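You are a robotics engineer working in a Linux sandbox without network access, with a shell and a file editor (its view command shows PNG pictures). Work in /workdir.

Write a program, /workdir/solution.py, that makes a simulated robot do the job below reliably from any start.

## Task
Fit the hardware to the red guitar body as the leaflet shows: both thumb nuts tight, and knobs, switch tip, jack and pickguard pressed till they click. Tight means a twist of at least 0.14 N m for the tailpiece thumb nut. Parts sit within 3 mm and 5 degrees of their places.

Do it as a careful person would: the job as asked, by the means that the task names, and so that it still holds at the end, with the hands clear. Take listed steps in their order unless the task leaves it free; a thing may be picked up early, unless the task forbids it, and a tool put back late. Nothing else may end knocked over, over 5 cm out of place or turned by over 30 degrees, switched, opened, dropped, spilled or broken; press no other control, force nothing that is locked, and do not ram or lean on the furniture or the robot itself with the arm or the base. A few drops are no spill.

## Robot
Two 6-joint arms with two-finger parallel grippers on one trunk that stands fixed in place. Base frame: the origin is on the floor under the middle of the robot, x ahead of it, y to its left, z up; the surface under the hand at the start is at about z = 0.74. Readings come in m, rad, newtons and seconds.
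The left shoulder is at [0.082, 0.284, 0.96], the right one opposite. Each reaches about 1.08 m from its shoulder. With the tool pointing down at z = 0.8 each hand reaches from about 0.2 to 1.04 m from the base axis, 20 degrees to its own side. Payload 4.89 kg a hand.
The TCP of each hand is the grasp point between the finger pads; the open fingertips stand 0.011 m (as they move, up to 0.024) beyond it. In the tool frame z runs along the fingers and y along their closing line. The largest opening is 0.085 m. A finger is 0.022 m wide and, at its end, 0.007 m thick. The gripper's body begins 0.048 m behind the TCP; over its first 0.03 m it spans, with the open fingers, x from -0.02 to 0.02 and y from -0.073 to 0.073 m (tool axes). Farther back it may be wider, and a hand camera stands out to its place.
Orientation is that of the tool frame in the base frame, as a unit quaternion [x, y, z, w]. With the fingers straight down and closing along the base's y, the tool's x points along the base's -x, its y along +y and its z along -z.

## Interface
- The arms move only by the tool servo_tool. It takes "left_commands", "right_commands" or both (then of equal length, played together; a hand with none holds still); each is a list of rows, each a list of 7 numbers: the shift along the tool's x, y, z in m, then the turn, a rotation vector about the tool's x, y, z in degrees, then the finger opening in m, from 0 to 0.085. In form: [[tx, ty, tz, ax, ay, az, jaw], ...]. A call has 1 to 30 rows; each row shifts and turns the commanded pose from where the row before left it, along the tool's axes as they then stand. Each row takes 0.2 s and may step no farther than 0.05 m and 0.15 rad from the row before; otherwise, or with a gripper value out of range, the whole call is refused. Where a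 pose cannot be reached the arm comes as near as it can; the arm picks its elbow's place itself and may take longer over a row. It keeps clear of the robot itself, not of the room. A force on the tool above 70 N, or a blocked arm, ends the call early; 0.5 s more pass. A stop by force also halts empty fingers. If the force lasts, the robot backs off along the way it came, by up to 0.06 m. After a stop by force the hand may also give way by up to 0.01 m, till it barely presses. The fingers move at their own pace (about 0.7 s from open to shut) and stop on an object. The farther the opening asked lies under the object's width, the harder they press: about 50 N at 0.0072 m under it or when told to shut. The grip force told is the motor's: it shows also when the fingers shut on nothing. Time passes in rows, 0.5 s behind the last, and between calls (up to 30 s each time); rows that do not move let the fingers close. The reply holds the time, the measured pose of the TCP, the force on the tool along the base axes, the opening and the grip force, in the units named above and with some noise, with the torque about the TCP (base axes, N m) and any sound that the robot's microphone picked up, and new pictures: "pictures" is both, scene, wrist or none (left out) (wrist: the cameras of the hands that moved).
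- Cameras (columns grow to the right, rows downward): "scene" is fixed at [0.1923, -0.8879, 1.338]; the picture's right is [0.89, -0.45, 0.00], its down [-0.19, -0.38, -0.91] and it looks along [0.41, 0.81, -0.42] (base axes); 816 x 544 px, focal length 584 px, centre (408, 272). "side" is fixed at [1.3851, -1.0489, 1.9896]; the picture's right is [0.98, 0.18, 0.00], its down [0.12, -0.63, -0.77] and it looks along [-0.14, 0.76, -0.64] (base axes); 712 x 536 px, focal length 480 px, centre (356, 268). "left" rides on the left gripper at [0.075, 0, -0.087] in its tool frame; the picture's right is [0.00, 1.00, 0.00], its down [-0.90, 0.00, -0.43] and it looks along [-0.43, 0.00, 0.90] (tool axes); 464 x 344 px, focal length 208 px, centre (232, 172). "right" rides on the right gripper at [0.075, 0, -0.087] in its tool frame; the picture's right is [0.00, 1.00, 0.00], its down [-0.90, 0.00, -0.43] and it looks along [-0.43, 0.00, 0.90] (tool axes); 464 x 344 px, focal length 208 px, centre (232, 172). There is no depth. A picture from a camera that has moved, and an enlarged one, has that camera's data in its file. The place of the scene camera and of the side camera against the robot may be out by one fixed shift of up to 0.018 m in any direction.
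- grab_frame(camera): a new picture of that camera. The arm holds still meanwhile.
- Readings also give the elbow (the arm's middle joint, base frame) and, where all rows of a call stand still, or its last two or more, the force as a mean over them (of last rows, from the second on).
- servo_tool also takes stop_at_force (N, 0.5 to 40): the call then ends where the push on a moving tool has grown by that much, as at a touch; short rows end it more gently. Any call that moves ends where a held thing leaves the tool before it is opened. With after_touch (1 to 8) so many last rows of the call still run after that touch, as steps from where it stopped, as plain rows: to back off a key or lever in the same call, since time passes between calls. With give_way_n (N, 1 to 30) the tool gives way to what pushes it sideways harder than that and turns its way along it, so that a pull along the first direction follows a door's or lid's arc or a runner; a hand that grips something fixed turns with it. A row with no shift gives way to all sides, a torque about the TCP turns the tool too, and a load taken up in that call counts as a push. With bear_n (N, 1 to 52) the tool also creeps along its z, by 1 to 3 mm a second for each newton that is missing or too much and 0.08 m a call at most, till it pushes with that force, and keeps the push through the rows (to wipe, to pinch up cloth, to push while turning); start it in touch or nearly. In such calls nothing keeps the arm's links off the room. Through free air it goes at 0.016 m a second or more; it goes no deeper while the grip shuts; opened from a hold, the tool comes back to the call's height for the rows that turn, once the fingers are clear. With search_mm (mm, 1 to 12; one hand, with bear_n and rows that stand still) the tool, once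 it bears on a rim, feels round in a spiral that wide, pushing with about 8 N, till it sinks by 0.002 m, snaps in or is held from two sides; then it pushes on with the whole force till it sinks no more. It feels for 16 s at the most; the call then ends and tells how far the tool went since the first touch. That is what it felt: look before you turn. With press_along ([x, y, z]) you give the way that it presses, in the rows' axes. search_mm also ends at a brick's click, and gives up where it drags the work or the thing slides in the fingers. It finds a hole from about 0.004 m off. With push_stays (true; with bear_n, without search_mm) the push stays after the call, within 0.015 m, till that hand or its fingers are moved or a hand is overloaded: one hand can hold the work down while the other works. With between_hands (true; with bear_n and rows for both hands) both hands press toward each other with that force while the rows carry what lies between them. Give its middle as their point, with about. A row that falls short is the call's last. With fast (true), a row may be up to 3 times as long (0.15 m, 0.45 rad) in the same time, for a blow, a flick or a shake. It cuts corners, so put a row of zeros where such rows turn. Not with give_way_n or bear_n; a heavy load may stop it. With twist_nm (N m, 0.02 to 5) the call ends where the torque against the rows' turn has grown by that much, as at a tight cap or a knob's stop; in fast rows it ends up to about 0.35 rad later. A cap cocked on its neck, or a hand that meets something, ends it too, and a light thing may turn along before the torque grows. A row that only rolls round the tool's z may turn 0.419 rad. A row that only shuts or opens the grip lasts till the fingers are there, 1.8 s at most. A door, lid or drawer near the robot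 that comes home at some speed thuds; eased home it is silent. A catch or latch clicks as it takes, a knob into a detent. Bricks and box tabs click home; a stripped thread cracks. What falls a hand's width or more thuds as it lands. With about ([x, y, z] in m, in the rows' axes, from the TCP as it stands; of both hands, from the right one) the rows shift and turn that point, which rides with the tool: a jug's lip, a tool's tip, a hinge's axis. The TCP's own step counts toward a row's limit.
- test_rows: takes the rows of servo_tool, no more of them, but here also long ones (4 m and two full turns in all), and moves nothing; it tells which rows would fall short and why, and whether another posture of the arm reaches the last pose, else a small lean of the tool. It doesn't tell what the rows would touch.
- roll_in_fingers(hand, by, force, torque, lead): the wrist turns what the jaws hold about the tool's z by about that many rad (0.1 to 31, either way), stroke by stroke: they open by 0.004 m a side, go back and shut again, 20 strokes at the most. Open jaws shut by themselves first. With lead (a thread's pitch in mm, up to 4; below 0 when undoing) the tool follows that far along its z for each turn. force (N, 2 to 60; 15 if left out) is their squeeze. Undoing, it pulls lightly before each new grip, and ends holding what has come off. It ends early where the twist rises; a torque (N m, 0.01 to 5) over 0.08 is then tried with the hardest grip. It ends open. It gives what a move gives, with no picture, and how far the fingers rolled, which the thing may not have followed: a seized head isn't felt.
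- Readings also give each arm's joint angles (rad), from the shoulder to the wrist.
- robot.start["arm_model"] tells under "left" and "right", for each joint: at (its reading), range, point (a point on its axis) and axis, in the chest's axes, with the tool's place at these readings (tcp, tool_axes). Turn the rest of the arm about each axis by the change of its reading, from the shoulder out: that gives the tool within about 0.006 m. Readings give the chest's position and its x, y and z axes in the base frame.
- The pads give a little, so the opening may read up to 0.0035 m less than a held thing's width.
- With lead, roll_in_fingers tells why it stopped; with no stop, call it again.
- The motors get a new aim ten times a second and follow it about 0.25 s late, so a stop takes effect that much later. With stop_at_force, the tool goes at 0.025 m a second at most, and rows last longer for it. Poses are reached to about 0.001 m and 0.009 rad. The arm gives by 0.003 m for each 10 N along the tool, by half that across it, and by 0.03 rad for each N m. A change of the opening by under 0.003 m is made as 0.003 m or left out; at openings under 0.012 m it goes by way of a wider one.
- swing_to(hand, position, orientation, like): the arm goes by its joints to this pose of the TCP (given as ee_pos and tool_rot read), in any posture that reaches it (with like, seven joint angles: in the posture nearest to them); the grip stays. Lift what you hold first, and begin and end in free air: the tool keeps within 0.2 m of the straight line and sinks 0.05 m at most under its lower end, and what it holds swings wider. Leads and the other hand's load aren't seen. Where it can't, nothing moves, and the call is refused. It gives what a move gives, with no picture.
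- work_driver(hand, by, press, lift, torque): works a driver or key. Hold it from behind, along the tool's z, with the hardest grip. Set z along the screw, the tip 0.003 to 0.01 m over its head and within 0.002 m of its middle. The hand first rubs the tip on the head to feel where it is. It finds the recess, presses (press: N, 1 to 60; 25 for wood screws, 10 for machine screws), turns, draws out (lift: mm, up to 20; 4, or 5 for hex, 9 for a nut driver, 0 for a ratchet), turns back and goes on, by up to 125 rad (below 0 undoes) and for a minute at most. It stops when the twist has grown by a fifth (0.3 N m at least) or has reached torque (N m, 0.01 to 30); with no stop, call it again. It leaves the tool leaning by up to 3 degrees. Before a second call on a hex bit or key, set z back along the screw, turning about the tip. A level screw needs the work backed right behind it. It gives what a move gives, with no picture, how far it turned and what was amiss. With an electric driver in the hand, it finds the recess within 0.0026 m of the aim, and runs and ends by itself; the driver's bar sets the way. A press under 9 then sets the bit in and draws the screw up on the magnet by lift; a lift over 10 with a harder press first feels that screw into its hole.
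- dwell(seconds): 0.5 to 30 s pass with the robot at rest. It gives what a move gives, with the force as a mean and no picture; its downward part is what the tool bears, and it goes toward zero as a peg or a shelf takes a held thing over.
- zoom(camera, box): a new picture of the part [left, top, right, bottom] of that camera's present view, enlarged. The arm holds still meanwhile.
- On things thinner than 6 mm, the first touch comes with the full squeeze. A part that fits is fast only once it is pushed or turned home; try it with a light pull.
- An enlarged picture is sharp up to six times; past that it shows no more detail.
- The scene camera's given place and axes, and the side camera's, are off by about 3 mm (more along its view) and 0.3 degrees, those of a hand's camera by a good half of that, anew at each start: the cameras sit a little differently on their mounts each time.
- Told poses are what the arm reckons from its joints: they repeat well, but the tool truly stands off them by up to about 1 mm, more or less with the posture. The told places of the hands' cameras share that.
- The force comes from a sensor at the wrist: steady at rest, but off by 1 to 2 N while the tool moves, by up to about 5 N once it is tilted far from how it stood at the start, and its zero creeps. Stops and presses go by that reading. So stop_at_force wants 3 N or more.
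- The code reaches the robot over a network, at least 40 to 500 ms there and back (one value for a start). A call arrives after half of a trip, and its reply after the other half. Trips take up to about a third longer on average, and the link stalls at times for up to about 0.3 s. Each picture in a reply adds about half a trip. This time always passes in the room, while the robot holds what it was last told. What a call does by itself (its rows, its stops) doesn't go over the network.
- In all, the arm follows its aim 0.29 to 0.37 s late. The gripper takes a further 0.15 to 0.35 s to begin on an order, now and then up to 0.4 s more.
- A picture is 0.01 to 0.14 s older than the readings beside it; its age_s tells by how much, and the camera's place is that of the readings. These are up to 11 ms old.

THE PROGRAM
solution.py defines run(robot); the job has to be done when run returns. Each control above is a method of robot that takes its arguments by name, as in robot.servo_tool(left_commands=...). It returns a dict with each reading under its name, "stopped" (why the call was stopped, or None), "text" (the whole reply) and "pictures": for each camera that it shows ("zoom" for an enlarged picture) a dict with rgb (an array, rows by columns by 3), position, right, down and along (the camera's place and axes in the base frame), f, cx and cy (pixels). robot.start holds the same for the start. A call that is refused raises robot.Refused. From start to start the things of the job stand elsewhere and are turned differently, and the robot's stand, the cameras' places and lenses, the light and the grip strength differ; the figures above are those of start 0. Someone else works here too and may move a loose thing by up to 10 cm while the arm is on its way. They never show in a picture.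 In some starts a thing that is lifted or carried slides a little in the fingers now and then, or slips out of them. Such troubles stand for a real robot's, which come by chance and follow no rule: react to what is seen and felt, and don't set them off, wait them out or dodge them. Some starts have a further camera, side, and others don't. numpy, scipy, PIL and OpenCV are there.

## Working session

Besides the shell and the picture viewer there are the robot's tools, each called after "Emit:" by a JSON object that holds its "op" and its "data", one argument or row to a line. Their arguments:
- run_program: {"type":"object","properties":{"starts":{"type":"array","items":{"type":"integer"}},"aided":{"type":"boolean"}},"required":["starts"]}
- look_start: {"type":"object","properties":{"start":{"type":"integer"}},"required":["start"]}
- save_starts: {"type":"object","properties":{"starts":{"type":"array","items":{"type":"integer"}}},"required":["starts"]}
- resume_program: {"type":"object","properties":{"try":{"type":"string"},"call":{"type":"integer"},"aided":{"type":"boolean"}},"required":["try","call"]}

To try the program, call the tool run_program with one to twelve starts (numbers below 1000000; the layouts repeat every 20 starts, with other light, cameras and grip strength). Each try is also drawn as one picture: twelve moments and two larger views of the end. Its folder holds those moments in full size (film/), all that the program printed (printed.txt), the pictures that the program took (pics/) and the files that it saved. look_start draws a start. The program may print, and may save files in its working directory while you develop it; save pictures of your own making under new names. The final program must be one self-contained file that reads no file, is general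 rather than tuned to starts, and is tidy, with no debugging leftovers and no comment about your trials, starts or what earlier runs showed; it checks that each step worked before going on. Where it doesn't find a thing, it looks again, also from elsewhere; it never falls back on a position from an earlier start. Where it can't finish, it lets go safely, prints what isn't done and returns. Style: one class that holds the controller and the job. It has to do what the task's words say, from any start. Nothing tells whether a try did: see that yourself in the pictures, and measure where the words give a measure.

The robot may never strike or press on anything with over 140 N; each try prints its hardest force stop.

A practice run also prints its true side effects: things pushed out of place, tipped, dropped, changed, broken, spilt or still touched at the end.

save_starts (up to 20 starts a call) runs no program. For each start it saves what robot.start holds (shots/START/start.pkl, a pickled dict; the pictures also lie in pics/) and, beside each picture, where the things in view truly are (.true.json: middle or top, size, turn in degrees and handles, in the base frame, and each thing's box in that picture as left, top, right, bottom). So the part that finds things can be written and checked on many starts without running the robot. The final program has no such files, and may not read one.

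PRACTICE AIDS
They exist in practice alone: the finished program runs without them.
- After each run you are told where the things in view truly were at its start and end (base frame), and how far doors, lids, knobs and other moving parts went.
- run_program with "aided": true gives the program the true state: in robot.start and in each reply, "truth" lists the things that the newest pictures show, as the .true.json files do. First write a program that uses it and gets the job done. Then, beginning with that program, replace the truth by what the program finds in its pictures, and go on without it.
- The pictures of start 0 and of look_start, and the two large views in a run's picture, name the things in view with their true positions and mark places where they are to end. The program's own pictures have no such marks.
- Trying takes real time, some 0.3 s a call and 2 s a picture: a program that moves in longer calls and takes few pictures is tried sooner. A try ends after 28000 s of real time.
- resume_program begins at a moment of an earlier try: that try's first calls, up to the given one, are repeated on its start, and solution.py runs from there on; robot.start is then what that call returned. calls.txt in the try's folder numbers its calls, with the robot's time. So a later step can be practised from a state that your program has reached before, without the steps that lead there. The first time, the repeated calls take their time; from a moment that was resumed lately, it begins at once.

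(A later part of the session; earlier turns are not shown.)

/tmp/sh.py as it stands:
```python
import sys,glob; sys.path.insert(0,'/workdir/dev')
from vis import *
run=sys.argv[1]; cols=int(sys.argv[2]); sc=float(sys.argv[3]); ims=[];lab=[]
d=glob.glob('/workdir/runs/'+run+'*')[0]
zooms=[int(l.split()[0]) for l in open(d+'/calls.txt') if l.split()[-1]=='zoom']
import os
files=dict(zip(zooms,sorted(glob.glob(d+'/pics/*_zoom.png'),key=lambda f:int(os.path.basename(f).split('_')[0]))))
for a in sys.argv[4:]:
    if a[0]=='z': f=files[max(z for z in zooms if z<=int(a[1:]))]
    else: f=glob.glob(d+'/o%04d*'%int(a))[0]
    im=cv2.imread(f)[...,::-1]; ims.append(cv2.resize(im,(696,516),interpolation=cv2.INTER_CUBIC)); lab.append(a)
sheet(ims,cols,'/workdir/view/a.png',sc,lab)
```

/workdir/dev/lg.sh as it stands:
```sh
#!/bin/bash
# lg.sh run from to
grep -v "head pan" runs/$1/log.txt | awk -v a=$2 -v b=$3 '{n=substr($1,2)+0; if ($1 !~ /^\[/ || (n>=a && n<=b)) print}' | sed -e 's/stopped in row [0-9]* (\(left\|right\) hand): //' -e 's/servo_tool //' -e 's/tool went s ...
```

Emit:
{"op": "run_program", "data": {
  "starts": [221,223,224,226,227,229,231,232],
  "aided": true
}}

```text
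start 221: the program ran to its end; ended at 1700 s after 867 calls; force stops 0; side effects: none; picture: runs/028_start221/film.png
truly, at the start (base frame, m): cream bar pickup middle [0.772, 0.317, 0.761], turned -165.0 degrees; black bar pickup middle [0.924, 0.267, 0.752], turned 90.0 degrees; six-saddle bridge middle [0.549, -0.007, 0.754], turned -153.0 degrees; stop tailpiece middle [0.571, 0.372, 0.754], turned -79.0 degrees; control plate middle [0.83, -0.325, 0.764], turned -90.0 degrees; amber control knob middle [0.767, -0.296, 0.757], turned -40.0 degrees; amber control knob middle [0.963, -0.266, 0.748], turned -92.0 degrees; amber control knob middle [0.87, -0.421, 0.748], turned 171.0 degrees; tailpiece thumb nut middle [0.547, 0.128, 0.75], turned 13.0 degrees; tailpiece thumb nut middle [0.575, 0.319, 0.754], turned 119.0 degrees; switch tip middle [0.584, -0.145, 0.755], turned 92.0 degrees; output jack cup middle [0.721, -0.31, 0.762], turned 6.0 degrees; raised pickguard middle [0.619, -0.417, 0.753], turned 48.0 degrees; half-size guitar body middle [0.734, -0.005, 0.779], turned -90.0 degrees; guitar work board middle [0.715, -0.01, 0.752], turned -90.0 degrees; blue patch plug middle [0.805, 0.432, 0.747], turned -90.0 degrees
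truly, at the end (base frame, m): cream bar pickup middle [0.736, -0.085, 0.784], turned -90.0 degrees; black bar pickup middle [0.735, 0.005, 0.784], turned 90.0 degrees; six-saddle bridge middle [0.734, 0.045, 0.798], turned 90.0 degrees; stop tailpiece middle [0.734, 0.09, 0.795], turned -90.0 degrees; control plate middle [0.645, 0.07, 0.788], turned -89.0 degrees; amber control knob middle [0.645, 0.115, 0.799], turned -9.0 degrees; amber control knob middle [0.645, 0.082, 0.799], turned -74.0 degrees; amber control knob middle [0.646, 0.049, 0.799], turned -52.0 degrees; tailpiece thumb nut middle [0.693, 0.089, 0.806], turned -15.0 degrees; tailpiece thumb nut middle [0.775, 0.09, 0.806], turned 99.0 degrees; switch tip middle [0.646, 0.02, 0.803], turned -82.0 degrees; output jack cup middle [0.714, 0.143, 0.783], turned 15.0 degrees; raised pickguard middle [0.664, -0.074, 0.788], turned -90.0 degrees
All the hardware is fitted.
fitted 13 cpu 203 MB 438

start 223: the program ran to its end; ended at 2620 s after 1331 calls; force stops 0; side effects: none; picture: runs/028_start223/film.png
truly, at the start (base frame, m): cream bar pickup middle [1.013, 0.284, 0.752], turned -59.0 degrees; black bar pickup middle [0.822, 0.363, 0.761], turned -23.0 degrees; six-saddle bridge middle [0.694, 0.259, 0.755], turned -76.0 degrees; stop tailpiece middle [0.625, 0.16, 0.754], turned 1.0 degrees; control plate middle [0.935, -0.294, 0.763], turned 178.0 degrees; amber control knob middle [0.81, -0.265, 0.757], turned -90.0 degrees; amber control knob middle [0.841, -0.332, 0.757], turned 92.0 degrees; amber control knob middle [0.774, -0.421, 0.752], turned 7.0 degrees; tailpiece thumb nut middle [0.64, 0.343, 0.754], turned -77.0 degrees; tailpiece thumb nut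 middle [0.595, 0.388, 0.75], turned 88.0 degrees; output jack cup middle [0.613, -0.143, 0.762], turned -90.0 degrees; raised pickguard middle [0.608, -0.357, 0.753], turned -59.0 degrees; blue patch plug middle [0.855, 0.432, 0.747], turned -90.0 degrees; blue patch plug middle [0.855, 0.474, 0.747], turned -90.0 degrees; red patch plug middle [0.855, 0.516, 0.747], turned -90.0 degrees; guitar work board middle [0.765, -0.01, 0.752], turned -90.0 degrees
truly, at the end (base frame, m): cream bar pickup middle [0.785, -0.085, 0.784], turned -90.0 degrees; black bar pickup middle [0.785, 0.005, 0.784], turned -89.0 degrees; six-saddle bridge middle [0.785, 0.045, 0.798], turned -90.0 degrees; stop tailpiece middle [0.784, 0.089, 0.795], turned 91.0 degrees; control plate middle [0.695, 0.07, 0.788], turned -90.0 degrees; amber control knob middle [0.695, 0.115, 0.799], turned -53.0 degrees; amber control knob middle [0.695, 0.082, 0.799], turned 132.0 degrees; amber control knob middle [0.696, 0.049, 0.799], turned 0.0 degrees; tailpiece thumb nut middle [0.825, 0.09, 0.806], turned -120.0 degrees; tailpiece thumb nut middle [0.743, 0.089, 0.806], turned 68.0 degrees; switch tip middle [0.696, 0.02, 0.803], turned -121.0 degrees; output jack cup middle [0.764, 0.143, 0.783], turned -44.0 degrees; raised pickguard middle [0.714, -0.074, 0.788], turned -90.0 degrees
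All the hardware is fitted.
fitted 13 cpu 353 MB 438

start 224: the program ran to its end; ended at 1679 s after 827 calls; force stops 0; side effects: none; picture: runs/028_start224/film.png
truly, at the start (base frame, m): cream bar pickup middle [0.895, 0.198, 0.752], turned -4.0 degrees; black bar pickup middle [0.884, 0.333, 0.76], turned -76.0 degrees; six-saddle bridge middle [0.75, 0.355, 0.755], turned 118.0 degrees; stop tailpiece middle [0.55, 0.348, 0.753], turned -40.0 degrees; control plate middle [0.83, -0.325, 0.764], turned -90.0 degrees; amber control knob middle [0.959, -0.273, 0.748], turned 177.0 degrees; amber control knob middle [0.771, -0.272, 0.757], turned 79.0 degrees; amber control knob middle [0.667, -0.423, 0.748], turned 84.0 degrees; tailpiece thumb nut middle [0.591, 0.282, 0.754], turned -89.0 degrees; tailpiece thumb nut middle [0.684, 0.355, 0.754], turned 83.0 degrees; switch tip middle [0.882, -0.399, 0.746], turned 92.0 degrees; output jack cup middle [0.709, -0.254, 0.762], turned 25.0 degrees; raised pickguard middle [0.552, -0.405, 0.749], turned -46.0 degrees; blue patch plug middle [0.805, 0.432, 0.747], turned -90.0 degrees; blue patch plug middle [0.805, 0.474, 0.747], turned -90.0 degrees; guitar work board middle [0.715, -0.01, 0.752], turned -90.0 degrees
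truly, at the end (base frame, m): cream bar pickup middle [0.735, -0.085, 0.784], turned 90.0 degrees; black bar pickup middle [0.735, 0.005, 0.784], turned -90.0 degrees; six-saddle bridge middle [0.735, 0.045, 0.798], turned 90.0 degrees; stop tailpiece middle [0.735, 0.089, 0.795], turned -90.0 degrees; control plate middle [0.646, 0.07, 0.788], turned -90.0 degrees; amber control knob middle [0.646, 0.049, 0.799], turned -172.0 degrees; amber control knob middle [0.646, 0.082, 0.799], turned 128.0 degrees; amber control knob middle [0.646, 0.115, 0.799], turned 33.0 degrees; tailpiece thumb nut middle [0.776, 0.089, 0.806], turned -122.0 degrees; tailpiece thumb nut middle [0.694, 0.089, 0.806], turned 57.0 degrees; switch tip middle [0.646, 0.02, 0.803], turned 96.0 degrees; output jack cup middle [0.715, 0.143, 0.783], turned 75.0 degrees; raised pickguard middle [0.664, -0.074, 0.788], turned -90.0 degrees
All the hardware is fitted.
fitted 13 cpu 171 MB 438

start 226: the program ran to its end; ended at 1638 s after 855 calls; force stops 0; side effects: none; picture: runs/028_start226/film.png
truly, at the start (base frame, m): cream bar pickup middle [0.821, 0.177, 0.761], turned -85.0 degrees; black bar pickup middle [0.885, 0.301, 0.759], turned 156.0 degrees; six-saddle bridge middle [0.56, 0.245, 0.755], turned -138.0 degrees; stop tailpiece middle [0.717, 0.324, 0.754], turned -116.0 degrees; control plate middle [0.85, -0.347, 0.764], turned -73.0 degrees; amber control knob middle [0.76, -0.315, 0.757], turned -90.0 degrees; amber control knob middle [0.968, -0.332, 0.748], turned 23.0 degrees; amber control knob middle [0.698, -0.381, 0.757], turned -169.0 degrees; tailpiece thumb nut middle [0.561, 0.312, 0.754], turned -173.0 degrees; tailpiece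 thumb nut middle [0.729, 0.211, 0.754], turned 139.0 degrees; switch tip middle [0.714, -0.296, 0.755], turned -132.0 degrees; output jack cup middle [0.815, -0.48, 0.755], turned -59.0 degrees; raised pickguard middle [0.566, -0.143, 0.757], turned -83.0 degrees; guitar work board middle [0.715, -0.06, 0.752], turned -90.0 degrees; half-size guitar body middle [0.734, -0.055, 0.779], turned -90.0 degrees; blue patch plug middle [0.805, 0.382, 0.747], turned -90.0 degrees
truly, at the end (base frame, m): cream bar pickup middle [0.735, -0.134, 0.784], turned -90.0 degrees; black bar pickup middle [0.734, -0.044, 0.784], turned 90.0 degrees; six-saddle bridge middle [0.735, -0.005, 0.798], turned -90.0 degrees; stop tailpiece middle [0.734, 0.04, 0.795], turned -89.0 degrees; control plate middle [0.646, 0.02, 0.788], turned -90.0 degrees; amber control knob middle [0.646, 0.065, 0.799], turned -67.0 degrees; amber control knob middle [0.646, -0.001, 0.799], turned 73.0 degrees; amber control knob middle [0.646, 0.032, 0.799], turned 177.0 degrees; tailpiece thumb nut middle [0.775, 0.039, 0.806], turned 161.0 degrees; tailpiece thumb nut middle [0.693, 0.039, 0.806], turned 117.0 degrees; switch tip middle [0.646, -0.03, 0.803], turned -87.0 degrees; output jack cup middle [0.714, 0.093, 0.783], turned 79.0 degrees; raised pickguard middle [0.664, -0.124, 0.788], turned -90.0 degrees
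All the hardware is fitted.
fitted 13 cpu 213 MB 437

start 227: the program ran to its end; ended at 2428 s after 1385 calls; force stops 0; side effects: none; picture: runs/028_start227/film.png
truly, at the start (base frame, m): cream bar pickup middle [0.808, 0.257, 0.761], turned 137.0 degrees; black bar pickup middle [0.939, 0.304, 0.752], turned -117.0 degrees; six-saddle bridge middle [0.608, 0.37, 0.755], turned 92.0 degrees; stop tailpiece middle [0.592, 0.298, 0.754], turned 31.0 degrees; control plate middle [0.855, -0.274, 0.764], turned 84.0 degrees; amber control knob middle [0.776, -0.271, 0.757], turned -112.0 degrees; amber control knob middle [0.76, -0.325, 0.757], turned -90.0 degrees; amber control knob middle [0.562, -0.31, 0.757], turned 83.0 degrees; tailpiece thumb nut middle [0.689, 0.304, 0.754], turned -36.0 degrees; tailpiece thumb nut middle [0.667, 0.229, 0.754], turned -153.0 degrees; switch tip middle [0.687, -0.249, 0.755], turned 145.0 degrees; output jack cup middle [0.721, -0.379, 0.762], turned 36.0 degrees; raised pickguard middle [0.613, -0.271, 0.758], turned -90.0 degrees; half-size guitar body middle [0.734, -0.005, 0.779], turned -90.0 degrees; guitar work board middle [0.715, -0.01, 0.752], turned -90.0 degrees; blue patch plug middle [0.805, 0.432, 0.747], turned -90.0 degrees
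truly, at the end (base frame, m): cream bar pickup middle [0.735, -0.085, 0.784], turned 90.0 degrees; black bar pickup middle [0.735, 0.005, 0.784], turned -90.0 degrees; six-saddle bridge middle [0.735, 0.045, 0.798], turned 90.0 degrees; stop tailpiece middle [0.736, 0.088, 0.795], turned 90.0 degrees; control plate middle [0.646, 0.069, 0.788], turned -90.0 degrees; amber control knob middle [0.646, 0.081, 0.799], turned -54.0 degrees; amber control knob middle [0.646, 0.114, 0.799], turned -69.0 degrees; amber control knob middle [0.646, 0.048, 0.799], turned 127.0 degrees; tailpiece thumb nut middle [0.694, 0.089, 0.806], turned 60.0 degrees; tailpiece thumb nut middle [0.776, 0.089, 0.806], turned 161.0 degrees; switch tip middle [0.646, 0.019, 0.803], turned 33.0 degrees; output jack cup middle [0.715, 0.143, 0.783], turned 75.0 degrees; raised pickguard middle [0.665, -0.074, 0.788], turned -90.0 degrees
All the hardware is fitted.
fitted 13 cpu 430 MB 451

start 229: the program ran to its end; ended at 1662 s after 905 calls; force stops 0; side effects: none; picture: runs/028_start229/film.png
truly, at the start (base frame, m): cream bar pickup middle [0.924, 0.27, 0.761], turned 82.0 degrees; black bar pickup middle [0.843, 0.412, 0.761], turned -9.0 degrees; six-saddle bridge middle [0.629, 0.0, 0.755], turned 8.0 degrees; stop tailpiece middle [0.699, 0.387, 0.754], turned -126.0 degrees; control plate middle [0.929, -0.255, 0.764], turned -126.0 degrees; amber control knob middle [0.81, -0.215, 0.757], turned -90.0 degrees; amber control knob middle [0.825, -0.256, 0.757], turned 16.0 degrees; amber control knob middle [0.675, -0.238, 0.757], turned -129.0 degrees; tailpiece thumb nut middle [0.633, 0.296, 0.754], turned 30.0 degrees; tailpiece thumb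 nut middle [0.778, 0.291, 0.754], turned -91.0 degrees; switch tip middle [0.587, -0.099, 0.746], turned -93.0 degrees; output jack cup middle [0.592, -0.133, 0.753], turned -20.0 degrees; raised pickguard middle [0.672, -0.335, 0.753], turned -84.0 degrees; blue patch plug middle [0.855, 0.482, 0.747], turned -90.0 degrees; blue patch plug middle [0.855, 0.524, 0.747], turned -90.0 degrees; red patch plug middle [0.855, 0.566, 0.747], turned -90.0 degrees
truly, at the end (base frame, m): cream bar pickup middle [0.785, -0.034, 0.784], turned 90.0 degrees; black bar pickup middle [0.785, 0.056, 0.784], turned -90.0 degrees; six-saddle bridge middle [0.784, 0.096, 0.798], turned 90.0 degrees; stop tailpiece middle [0.785, 0.14, 0.795], turned -90.0 degrees; control plate middle [0.696, 0.121, 0.788], turned -90.0 degrees; amber control knob middle [0.696, 0.133, 0.799], turned -7.0 degrees; amber control knob middle [0.696, 0.1, 0.799], turned 59.0 degrees; amber control knob middle [0.696, 0.166, 0.799], turned -144.0 degrees; tailpiece thumb nut middle [0.826, 0.14, 0.806], turned 30.0 degrees; tailpiece thumb nut middle [0.744, 0.14, 0.806], turned -99.0 degrees; switch tip middle [0.696, 0.071, 0.803], turned -37.0 degrees; output jack cup middle [0.765, 0.194, 0.783], turned -44.0 degrees; raised pickguard middle [0.714, -0.023, 0.788], turned -90.0 degrees
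All the hardware is fitted.
fitted 13 cpu 224 MB 440

start 231: the program ran to its end; ended at 1842 s after 807 calls; force stops 0; side effects: none; picture: runs/028_start231/film.png
truly, at the start (base frame, m): cream bar pickup middle [0.81, 0.245, 0.761], turned -87.0 degrees; black bar pickup middle [0.89, 0.329, 0.759], turned 102.0 degrees; six-saddle bridge middle [0.599, 0.291, 0.755], turned 127.0 degrees; stop tailpiece middle [0.545, 0.177, 0.752], turned 150.0 degrees; control plate middle [0.853, -0.297, 0.764], turned -163.0 degrees; amber control knob middle [0.76, -0.265, 0.757], turned -90.0 degrees; amber control knob middle [0.76, -0.325, 0.757], turned -90.0 degrees; amber control knob middle [0.697, -0.377, 0.757], turned -10.0 degrees; tailpiece thumb nut middle [0.56, 0.401, 0.75], turned -2.0 degrees; tailpiece thumb nut middle [0.725, 0.304, 0.754], turned -105.0 degrees; switch tip middle [0.729, -0.3, 0.755], turned 87.0 degrees; output jack cup middle [0.544, -0.083, 0.753], turned 50.0 degrees; raised pickguard middle [0.557, -0.253, 0.754], turned -80.0 degrees; half-size guitar body middle [0.734, -0.005, 0.779], turned -90.0 degrees; guitar work board middle [0.715, -0.01, 0.752], turned -90.0 degrees; blue patch plug middle [0.805, 0.432, 0.747], turned -90.0 degrees
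truly, at the end (base frame, m): cream bar pickup middle [0.735, -0.085, 0.784], turned -90.0 degrees; black bar pickup middle [0.735, 0.005, 0.784], turned 90.0 degrees; six-saddle bridge middle [0.734, 0.046, 0.798], turned 90.0 degrees; stop tailpiece middle [0.735, 0.089, 0.795], turned 90.0 degrees; control plate middle [0.645, 0.07, 0.788], turned -90.0 degrees; amber control knob middle [0.645, 0.115, 0.799], turned -65.0 degrees; amber control knob middle [0.645, 0.082, 0.799], turned -35.0 degrees; amber control knob middle [0.645, 0.049, 0.799], turned 38.0 degrees; tailpiece thumb nut middle [0.694, 0.089, 0.806], turned 176.0 degrees; tailpiece thumb nut middle [0.776, 0.09, 0.806], turned -137.0 degrees; switch tip middle [0.645, 0.02, 0.803], turned 45.0 degrees; output jack cup middle [0.715, 0.143, 0.783], turned 75.0 degrees; raised pickguard middle [0.664, -0.074, 0.788], turned -90.0 degrees
All the hardware is fitted.
fitted 13 cpu 198 MB 437

start 232: the program ran to its end; ended at 1982 s after 1055 calls; force stops 0; side effects: none; picture: runs/028_start232/film.png
truly, at the start (base frame, m): cream bar pickup middle [0.844, 0.28, 0.761], turned 92.0 degrees; black bar pickup middle [0.846, 0.36, 0.761], turned 23.0 degrees; six-saddle bridge middle [0.582, 0.141, 0.755], turned -1.0 degrees; stop tailpiece middle [0.685, 0.262, 0.754], turned 136.0 degrees; control plate middle [0.906, -0.33, 0.761], turned 133.0 degrees; amber control knob middle [0.76, -0.265, 0.757], turned -90.0 degrees; amber control knob middle [0.798, -0.295, 0.757], turned 155.0 degrees; amber control knob middle [0.692, -0.232, 0.757], turned 36.0 degrees; tailpiece thumb nut middle [0.605, 0.318, 0.754], turned 87.0 degrees; tailpiece thumb nut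 middle [0.758, 0.372, 0.754], turned 47.0 degrees; switch tip middle [0.841, -0.426, 0.746], turned -82.0 degrees; output jack cup middle [0.564, -0.253, 0.762], turned 64.0 degrees; raised pickguard middle [0.59, -0.378, 0.757], turned -54.0 degrees; blue patch plug middle [0.805, 0.432, 0.747], turned -90.0 degrees; blue patch plug middle [0.805, 0.474, 0.747], turned -90.0 degrees; red patch plug middle [0.805, 0.516, 0.747], turned -90.0 degrees
truly, at the end (base frame, m): cream bar pickup middle [0.735, -0.085, 0.784], turned 90.0 degrees; black bar pickup middle [0.734, 0.005, 0.784], turned 90.0 degrees; six-saddle bridge middle [0.734, 0.045, 0.798], turned 90.0 degrees; stop tailpiece middle [0.734, 0.089, 0.795], turned -89.0 degrees; control plate middle [0.645, 0.069, 0.788], turned -90.0 degrees; amber control knob middle [0.645, 0.081, 0.799], turned -50.0 degrees; amber control knob middle [0.645, 0.048, 0.799], turned -158.0 degrees; amber control knob middle [0.645, 0.114, 0.799], turned 66.0 degrees; tailpiece thumb nut middle [0.775, 0.089, 0.806], turned 51.0 degrees; tailpiece thumb nut middle [0.693, 0.089, 0.806], turned 8.0 degrees; output jack cup middle [0.714, 0.143, 0.783], turned 75.0 degrees; raised pickguard middle [0.664, -0.074, 0.788], turned -90.0 degrees
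All the hardware is fitted.
fitted 13 cpu 365 MB 445
```

```bash
cd /workdir; for s in 221 223 224 226 227 229 231 232; do echo "== $s"; grep -E "TROUBLE|BUG|REOPENED|PUSH|plan NONE|pop|thud|crack|missed|left the tool" runs/028_start$s/log.txt | cut -c1-170; done
```

```text
== 221
[426 951s] TROUBLE the control plate is no longer where it was
[488 1060s] TROUBLE the control plate does not sit right
== 223
[219 342s] TROUBLE the tailpiece is no longer where it was
[232 360s] TROUBLE the tailpiece is not where it was expected
[327 506s]   > servo_tool stopped in row 6 (left hand): the held thing left the tool
[327 506s] TROUBLE the left hand was stopped: stopped in row 6 (left hand): the held thing left the tool; the commanded pose is now the measured one
[774 1567s]   > servo_tool stopped in row 26 (right hand): the held thing left the tool
[774 1567s] TROUBLE the right hand was stopped: stopped in row 26 (right hand): the held thing left the tool; the commanded pose is now the measured one
[865 1719s]   > servo_tool stopped in row 6 (right hand): the held thing left the tool
[865 1719s] TROUBLE the right hand was stopped: stopped in row 6 (right hand): the held thing left the tool; the commanded pose is now the measured one
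[1032 2021s]   > servo_tool stopped in row 11 (right hand): the held thing left the tool
[1032 2021s] TROUBLE the right hand was stopped: stopped in row 11 (right hand): the held thing left the tool; the commanded pose is now the measured one
[1082 2101s]   missed F [-0.1 -0.5  0.2] w 55.5 shut at 16.7
[1082 2101s] TROUBLE the fingers missed the pickguard
[1179 2320s]   > servo_tool stopped in row 5 (right hand): the held thing left the tool
[1179 2320s] TROUBLE the right hand was stopped: stopped in row 5 (right hand): the held thing left the tool; the commanded pose is now the measured one
== 224
== 226
[389 878s]   > servo_tool stopped in row 20 (right hand): the held thing left the tool
[389 878s] TROUBLE the jack slipped out of the fingers
== 227
[121 166s] TROUBLE the cream pickup is no longer where it was
[133 181s] TROUBLE the cream pickup is not where it was expected
[183 249s]   > servo_tool stopped in row 6 (left hand): the held thing left the tool
[183 249s] TROUBLE the left hand was stopped: stopped in row 6 (left hand): the held thing left the tool; the commanded pose is now the measured one
[234 316s]   > servo_tool stopped in row 9 (left hand): the held thing left the tool
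[234 316s] TROUBLE the left hand was stopped: stopped in row 9 (left hand): the held thing left the tool; the commanded pose is now the measured one
[501 854s]   > servo_tool stopped in row 6 (left hand): the held thing left the tool
[501 854s] TROUBLE the left hand was stopped: stopped in row 6 (left hand): the held thing left the tool; the commanded pose is now the measured one
[536 884s] TROUBLE the thumb nut is not where it was expected
[624 1056s] TROUBLE the thumb nut is not on its seat
[659 1094s] TROUBLE the thumb nut is not where it was expected
[666 1107s] TROUBLE the thumb nut is not where it was expected
[666 1107s] TROUBLE no thumb nut is in sight
[723 1134s] TROUBLE no thumb nut is in sight
[733 1176s] TROUBLE the thumb nut is not on its seat
== 229
[232 326s]   > servo_tool stopped in row 5 (left hand): the held thing left the tool
[232 326s] TROUBLE the left hand was stopped: stopped in row 5 (left hand): the held thing left the tool; the commanded pose is now the measured one
[281 379s]   > servo_tool stopped in row 9 (left hand): the held thing left the tool
[281 379s] TROUBLE the tailpiece slipped out of the fingers
[881 1598s] REVIEW control plate 0.80 [ 0.4  3.5 10.1] REOPENED
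== 231
== 232
[238 340s]   > servo_tool stopped in row 12 (left hand): the held thing left the tool
[238 340s] TROUBLE the left hand was stopped: stopped in row 12 (left hand): the held thing left the tool; the commanded pose is now the measured one
[267 352s] TROUBLE no tailpiece is in sight
[994 1862s] REVIEW tailpiece 0.49 [ 0.3 -0.1  0.6] REOPENED
[994 1862s] REVIEW control plate 0.76 [0.4 2.3 1.9] REOPENED
[994 1862s] REVIEW knob 0.49 [ 0.7 -3.6  2.5] REOPENED
[994 1862s] REVIEW knob 0.57 [ 0.1 -1.9 32. ] REOPENED
[1044 1948s] REVIEW knob 0.48 [ 0.5 -0.5  6.4] REOPENED
```

```bash
cd /workdir && for s in 221 223 224 226 227 229 231 232; do echo "== $s"; grep -E "REVIEW" runs/028_start$s/log.txt | tail -13 | sed -e 's/^\[[0-9]* [0-9]*s\] REVIEW //' | tr '\n' ';' | sed -e 's/  */ /g' | cut -c1-600; echo; grep -E "EXAM" runs/028_start$s/log.txt | grep -v "tilt [01]$" | cut -c1-150; done
```

```text
== 221
black pickup 0.78 [ 0.3 -0.4 0.6] ;cream pickup 0.56 [0.1 1. 1.1] ;pickguard 0.77 [0.3 0.2 0.8] ;bridge 0.71 [0.2 0.4 0.5] ;tailpiece 0.66 [ 0.3 -0.2 0.2] ;thumb nut 0.72 [ 0.2 -0.6 0.2] ;thumb nut 0.64 [ 0.1 -0.4 0. ] ;jack 0.81 [0.2 0.5 0.2] ;control plate 0.82 [0.4 1.5 0.5] ;knob 0.63 [ 0.4 -2.7 2.4] ;knob 0.64 [0.3 0.2 0.4] ;knob 0.71 [0.3 0.6 0.4] ;switch tip 0.74 [0.2 0.9 0.2] ;

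[488 1060s] EXAM control plate ok share 0.47 aside 0.6 above 6.9 lean 7.7  | truth d [ 0.1 12.9 -0.8] tilt 8
== 223
black pickup 0.81 [0.3 0.2 0.5] ;cream pickup 0.58 [0.2 0.9 1.9] ;pickguard 0.76 [0.3 1. 0.6] ;bridge 0.79 [0.1 0.4 0.4] ;tailpiece 0.70 [ 0.1 -0.2 0.5] ;thumb nut 0.73 [ 0.3 -0.1 0.2] ;thumb nut 0.70 [ 0.3 -0.3 0.4] ;jack 0.85 [0.3 0.6 0.2] ;control plate 0.81 [0.8 0.8 0.9] ;knob 0.70 [ 0.5 -2.7 1.3] ;knob 0.70 [ 0.5 -0.1 0.6] ;knob 0.74 [0.6 0.2 0.5] ;switch tip 0.59 [0.8 0.3 2. ] ;

[1011 1961s] EXAM switch tip ok share 0.61 aside 0.7 above 0.2 lean 2.1 fast | truth d [-0.1  0.2  0.1] tilt 3
== 224
black pickup 0.83 [0.5 0. 0.6] ;cream pickup 0.65 [0.1 0.4 1.6] ;pickguard 0.86 [0.3 0.1 0.8] ;bridge 0.69 [0.4 0.5 0.3] ;tailpiece 0.60 [ 0.4 -0.2 0.4] ;thumb nut 0.71 [ 0.1 -0.4 0.3] ;thumb nut 0.64 [ 0.1 -0.4 0.2] ;jack 0.78 [0.2 0.7 0.2] ;control plate 0.80 [0.6 1.4 0.7] ;knob 0.58 [ 0.9 -2.8 2.4] ;knob 0.61 [0.7 0. 2.4] ;knob 0.68 [ 0.6 -0. 0.4] ;switch tip 0.64 [0.7 0.4 0.1] ;

== 226
black pickup 0.87 [ 0.5 -0.1 0.6] ;cream pickup 0.67 [0.1 0.4 1.7] ;pickguard 0.82 [ 0.1 -0. 0.5] ;bridge 0.71 [0.4 0.6 0.2] ;tailpiece 0.57 [ 0.5 -0.3 1.2] ;thumb nut 0.68 [ 0.2 -0.6 0.1] ;thumb nut 0.63 [ 0. -0.6 0.2] ;jack 0.77 [0.2 0.4 0.1] ;control plate 0.79 [0.2 1.5 0.6] ;knob 0.57 [ 0.9 -2.1 2.4] ;knob 0.56 [ 1. -0. 0.4] ;knob 0.67 [0.5 0.6 0.1] ;switch tip 0.63 [0.3 1.3 1.4] ;

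== 227
black pickup 0.80 [ 0.3 -0.4 0.8] ;cream pickup 0.60 [0.6 0.5 1.9] ;pickguard 0.83 [ 0.3 -0. 0.3] ;bridge 0.74 [0.3 0.3 0.3] ;tailpiece 0.69 [ 0.6 -0.4 0.3] ;thumb nut 0.75 [ 0.2 -0.7 0.3] ;thumb nut 0.67 [ 0.1 -0.7 0.3] ;jack 0.83 [0.2 0.2 0.2] ;control plate 0.78 [0.3 1. 0.9] ;knob 0.65 [ 0.9 -3.2 1.6] ;knob 0.66 [ 0.6 -0.1 2. ] ;knob 0.73 [ 0.4 -0.2 0.6] ;switch tip 0.64 [0.4 0.2 0.2] ;

[624 1056s] EXAM thumb nut NONE share 0.27 aside 1.9 above 6.8 lean 31.6  | truth d [10.9 10.  18.4] tilt 90
[733 1176s] EXAM thumb nut NONE share 0.27 aside 0.9 above 6.9 lean 17.9  | truth d [10.  11.3 18.5] tilt 90
== 229
black pickup 0.78 [0.2 0.3 0.4] ;cream pickup 0.73 [0.2 0.4 1.6] ;pickguard 0.88 [0.2 0.2 1.4] ;bridge 0.75 [0.3 0.5 0.4] ;tailpiece 0.71 [ 0.4 -0.1 0.2] ;thumb nut 0.78 [0.2 0.1 0.4] ;thumb nut 0.72 [ 0.1 -0.1 0. ] ;jack 0.86 [0.2 1. 0.2] ;control plate 0.78 [0.3 0.8 0.2] ;knob 0.53 [ 0.4 -1.6 0.9] ;knob 0.61 [ 0.5 -0.3 0.2] ;knob 0.73 [0.1 0.6 0.3] ;switch tip 0.56 [0.2 0.7 0.3] ;

== 231
black pickup 0.75 [0.5 0.3 0.4] ;cream pickup 0.56 [0.3 1.5 1.9] ;pickguard 0.72 [0.4 0.7 0.7] ;bridge 0.70 [0.2 0.6 0.5] ;tailpiece 0.63 [1. 0.1 0.3] ;thumb nut 0.70 [ 0.2 -0.2 0.2] ;thumb nut 0.64 [ 0.4 -0.2 0.1] ;jack 0.74 [0.3 0.9 0.3] ;control plate 0.79 [0.5 0.2 1.2] ;knob 0.57 [ 1.1 -2.7 2.4] ;knob 0.59 [ 1.2 -0.3 2.3] ;knob 0.67 [ 1. -0.1 1. ] ;switch tip 0.62 [0.9 0.2 0.3] ;

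== 232
black pickup 0.80 [0.7 0.1 0.5] ;cream pickup 0.60 [0.4 1. 2.5] ;pickguard 0.79 [0.4 0.6 0.7] ;bridge 0.59 [0.4 0.8 0.7] ;tailpiece 0.50 [ 0.3 -0.3 0.7] ;thumb nut 0.67 [ 0.2 -0.9 0.5] ;thumb nut 0.62 [ 0.3 -0.8 0.4] ;jack 0.70 [0.2 0.3 0.3] ;control plate 0.79 [0.4 1.8 1.1] ;knob 0.48 [ 0.5 -0.5 6.4] REOPENED;knob 0.50 [ 0.5 -1.5 1. ] ;knob 0.65 [ 0.3 -1. 0.9] ;switch tip 0.56 [ 0.2 -0.5 0.9] ;

[409 592s] EXAM tailpiece ok share 0.69 aside 0.4 above -1.0 lean 0.5  | truth d [-1.  -0.5  0.2] tilt 180
[878 1643s] EXAM switch tip ok share 0.64 aside 0.3 above 0.1 lean 0.4 fast | truth d [-0.7 -0.4  0. ] tilt 3
[1004 1892s] EXAM tailpiece ok share 0.71 aside 0.4 above -0.7 lean 0.7 fast | truth d [-0.8 -0.4  0.2] tilt 180
```

```bash
cd /workdir && dev/lg.sh 028_start232 215 412 200 | grep -v "held\|body" ; grep -h "EXAM thumb nut ok" runs/*/log.txt | grep -o "tilt [0-9]*" | sort | uniq -c;  grep -h "inspect thumb nut" runs/*/log.txt | grep -o "tilt [0-9]*$" | sort | uniq -c; echo tail; grep -h "inspect tailpiece" runs/*/log.txt | grep -o "tilt [0-9]*$" | sort | uniq -c; ls runs/028_start232/*tailpiece* runs/028_start231/*tailpiece*
```

```text
[222 308s] inspect tailpiece [685.1 262.  754.9] tilt 0.6 share 0.56 rating 0.28 | truth d [0.1 0.  0.9] tilt 0
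[222 308s] plan seat left cost 1.6 lean 1 grip lean 0 width 17.6 spread 32.0 in hand [-0.   0.  18.5] [  -0. -180.   -0.] t 0
[225 316s]   last look 0.79
[267 352s] SURVEY ['left'] 27s thumb nut [759. 372. 754.] t5 0.67/0.44; thumb nut [606. 318. 754.] t0 0.49/0.25 | plugs 7 | missing ['tailpiece', 'thumb nut', 'knob']
[267 352s] TROUBLE no tailpiece is in sight
[324 406s] SURVEY ['left', 'right'] 67s control plate [ 905. -330.  761.] t6 0.78/0.57; jack [ 563. -253.  763.] t0 0.74/0.56; switch tip [ 839. -425.  747.] t76 0.79/0.45; pickguard [ 589. -377.  759
[337 455s] inspect tailpiece [730.3 109.1 795.3] tilt 92.6 share 0.53 rating 0.12 | truth d [ 0.3  0.1 -0.7] tilt 90
[337 455s] plan pass left cost 13.2 lean 30 grip lean 90 width 11.0 spread 25.0 in hand [ 0.  -0.  23.8] [  29.6 -110.4  110.4] t 14
[340 476s]   last look 0.45
[370 531s]   offered 0.70 [-1.4  0.   2.3] [-0.5  1.1 -0.3] at [712.9 220.4 832.9] taker in hand [20.   0.  18.5] [  -0. -180.   -0.] leans 44 46
[370 531s]   last look 0.23
[381 552s]     let go F [1.3 2.8 1.4] w 10.9 sprang [ 0.   0.  -0.2]
[397 575s]     over [-0.   0.3 21.3] F [-0.1  0.2 -1. ] w 18.0
[398 581s]     felt [-0.1  0.2  0.3] F [0.1 0.2 1.4] w 18.0
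[399 583s]     let go F [0.1 0.2 1.4] w 18.0 sprang [-0.1  0.1  0.1]
[409 592s] EXAM tailpiece ok share 0.69 aside 0.4 above -1.0 lean 0.5  | truth d [-1.  -0.5  0.2] tilt 180
     75 tilt 0
     94 tilt 0
      2 tilt 32
     16 tilt 90
tail
     38 tilt 0
      2 tilt 13
     14 tilt 14
      1 tilt 90
runs/028_start231/o0209_insp_tailpiece.jpg
runs/028_start231/o0224_held_tailpiece.jpg
runs/028_start231/o0232_held_tailpiece.jpg
runs/028_start231/o0248_exam_tailpiece.jpg
runs/028_start232/o0222_insp_tailpiece.jpg
runs/028_start232/o0237_held_tailpiece.jpg
runs/028_start232/o0337_insp_tailpiece.jpg
runs/028_start232/o0352_held_tailpiece.jpg
runs/028_start232/o0354_held_tailpiece.jpg
runs/028_start232/o0370_offer_tailpiece.jpg
runs/028_start232/o0385_held_tailpiece.jpg
runs/028_start232/o0393_held_tailpiece.jpg
runs/028_start232/o0409_exam_tailpiece.jpg
runs/028_start232/o1004_exam_tailpiece.jpg
```

```bash
cd /workdir && python3 /tmp/sh.py 028_start232 3 0.75 z218 z220 z337 z405 z407 z409 z368 z370 z393 && cp view/a.png view/b.png && python3 /tmp/sh.py 028_start231 3 0.75 z244 z246 z248
```

```text
(no output)
```

View /workdir/view/b.png

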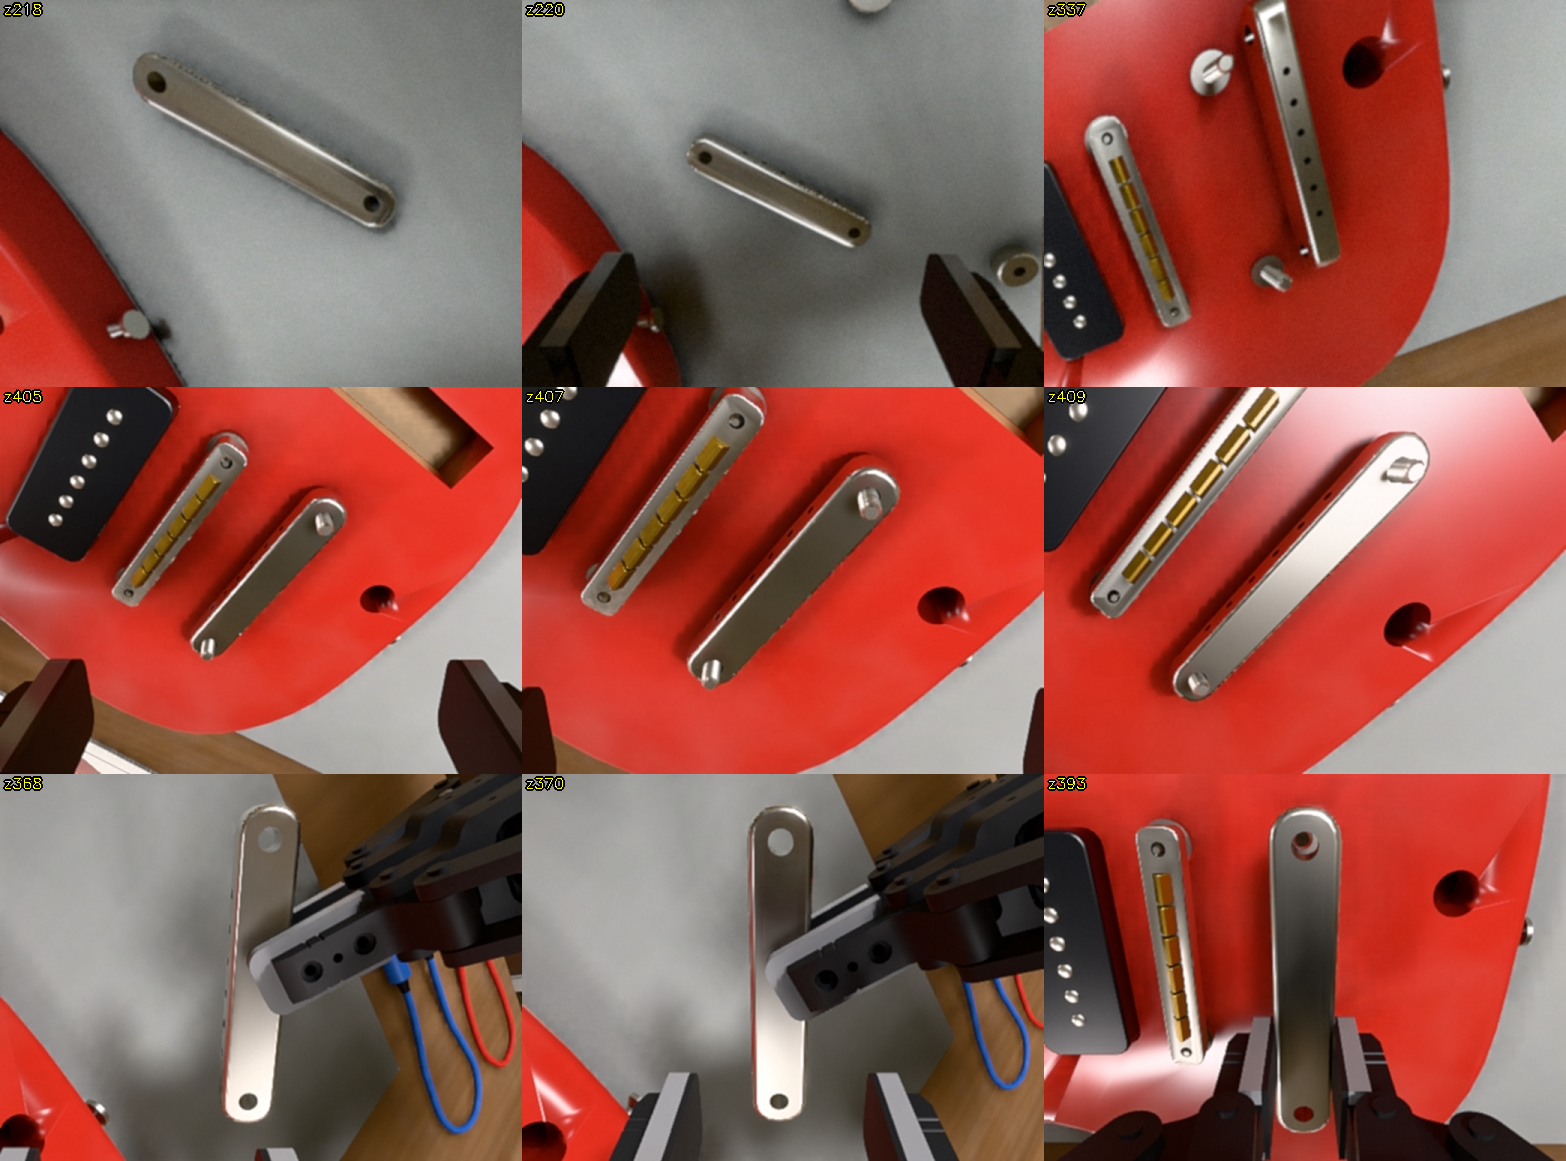

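View /workdir/view/a.png

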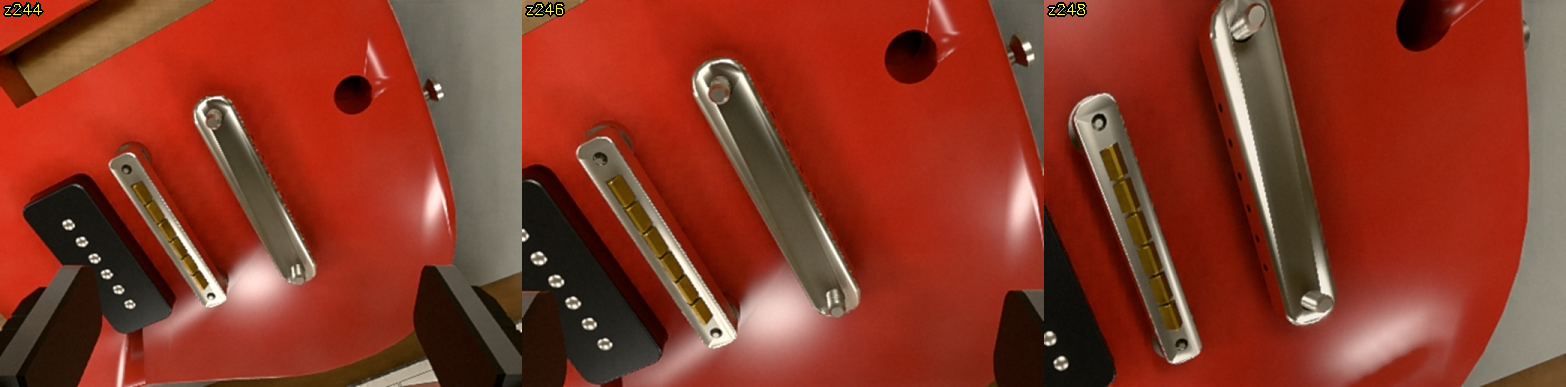

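```bash
cd /workdir && ls && wc -l src/*.py && cat mk.sh && ls runs | tail -20
```

```text
__pycache__
dev
mk.sh
pics
runs
shots
solution.py
src
start0
view
   193 src/a_geom.py
   151 src/b_draw.py
   275 src/c_parts.py
   268 src/d_robot.py
   100 src/e_fit.py
   340 src/f_find.py
   351 src/g_plan.py
   524 src/h_steps.py
   143 src/i_job.py
     4 src/z_run.py
  2349 total
#!/bin/bash
# usage: mk.sh [dev tail]
cd /workdir
if [ -n "$1" ]; then cat src/[a-y]_*.py dev/devbase.py dev/$1.py > solution.py; else cat src/*.py > solution.py; fi
python3 -m py_compile solution.py && wc -l solution.py
021_start189
022_start189
023_start200
023_start202
023_start205
023_start208
023_start210
023_start214
023_start216
023_start218
026_start218
027_start218
028_start221
028_start223
028_start224
028_start226
028_start227
028_start229
028_start231
028_start232
```

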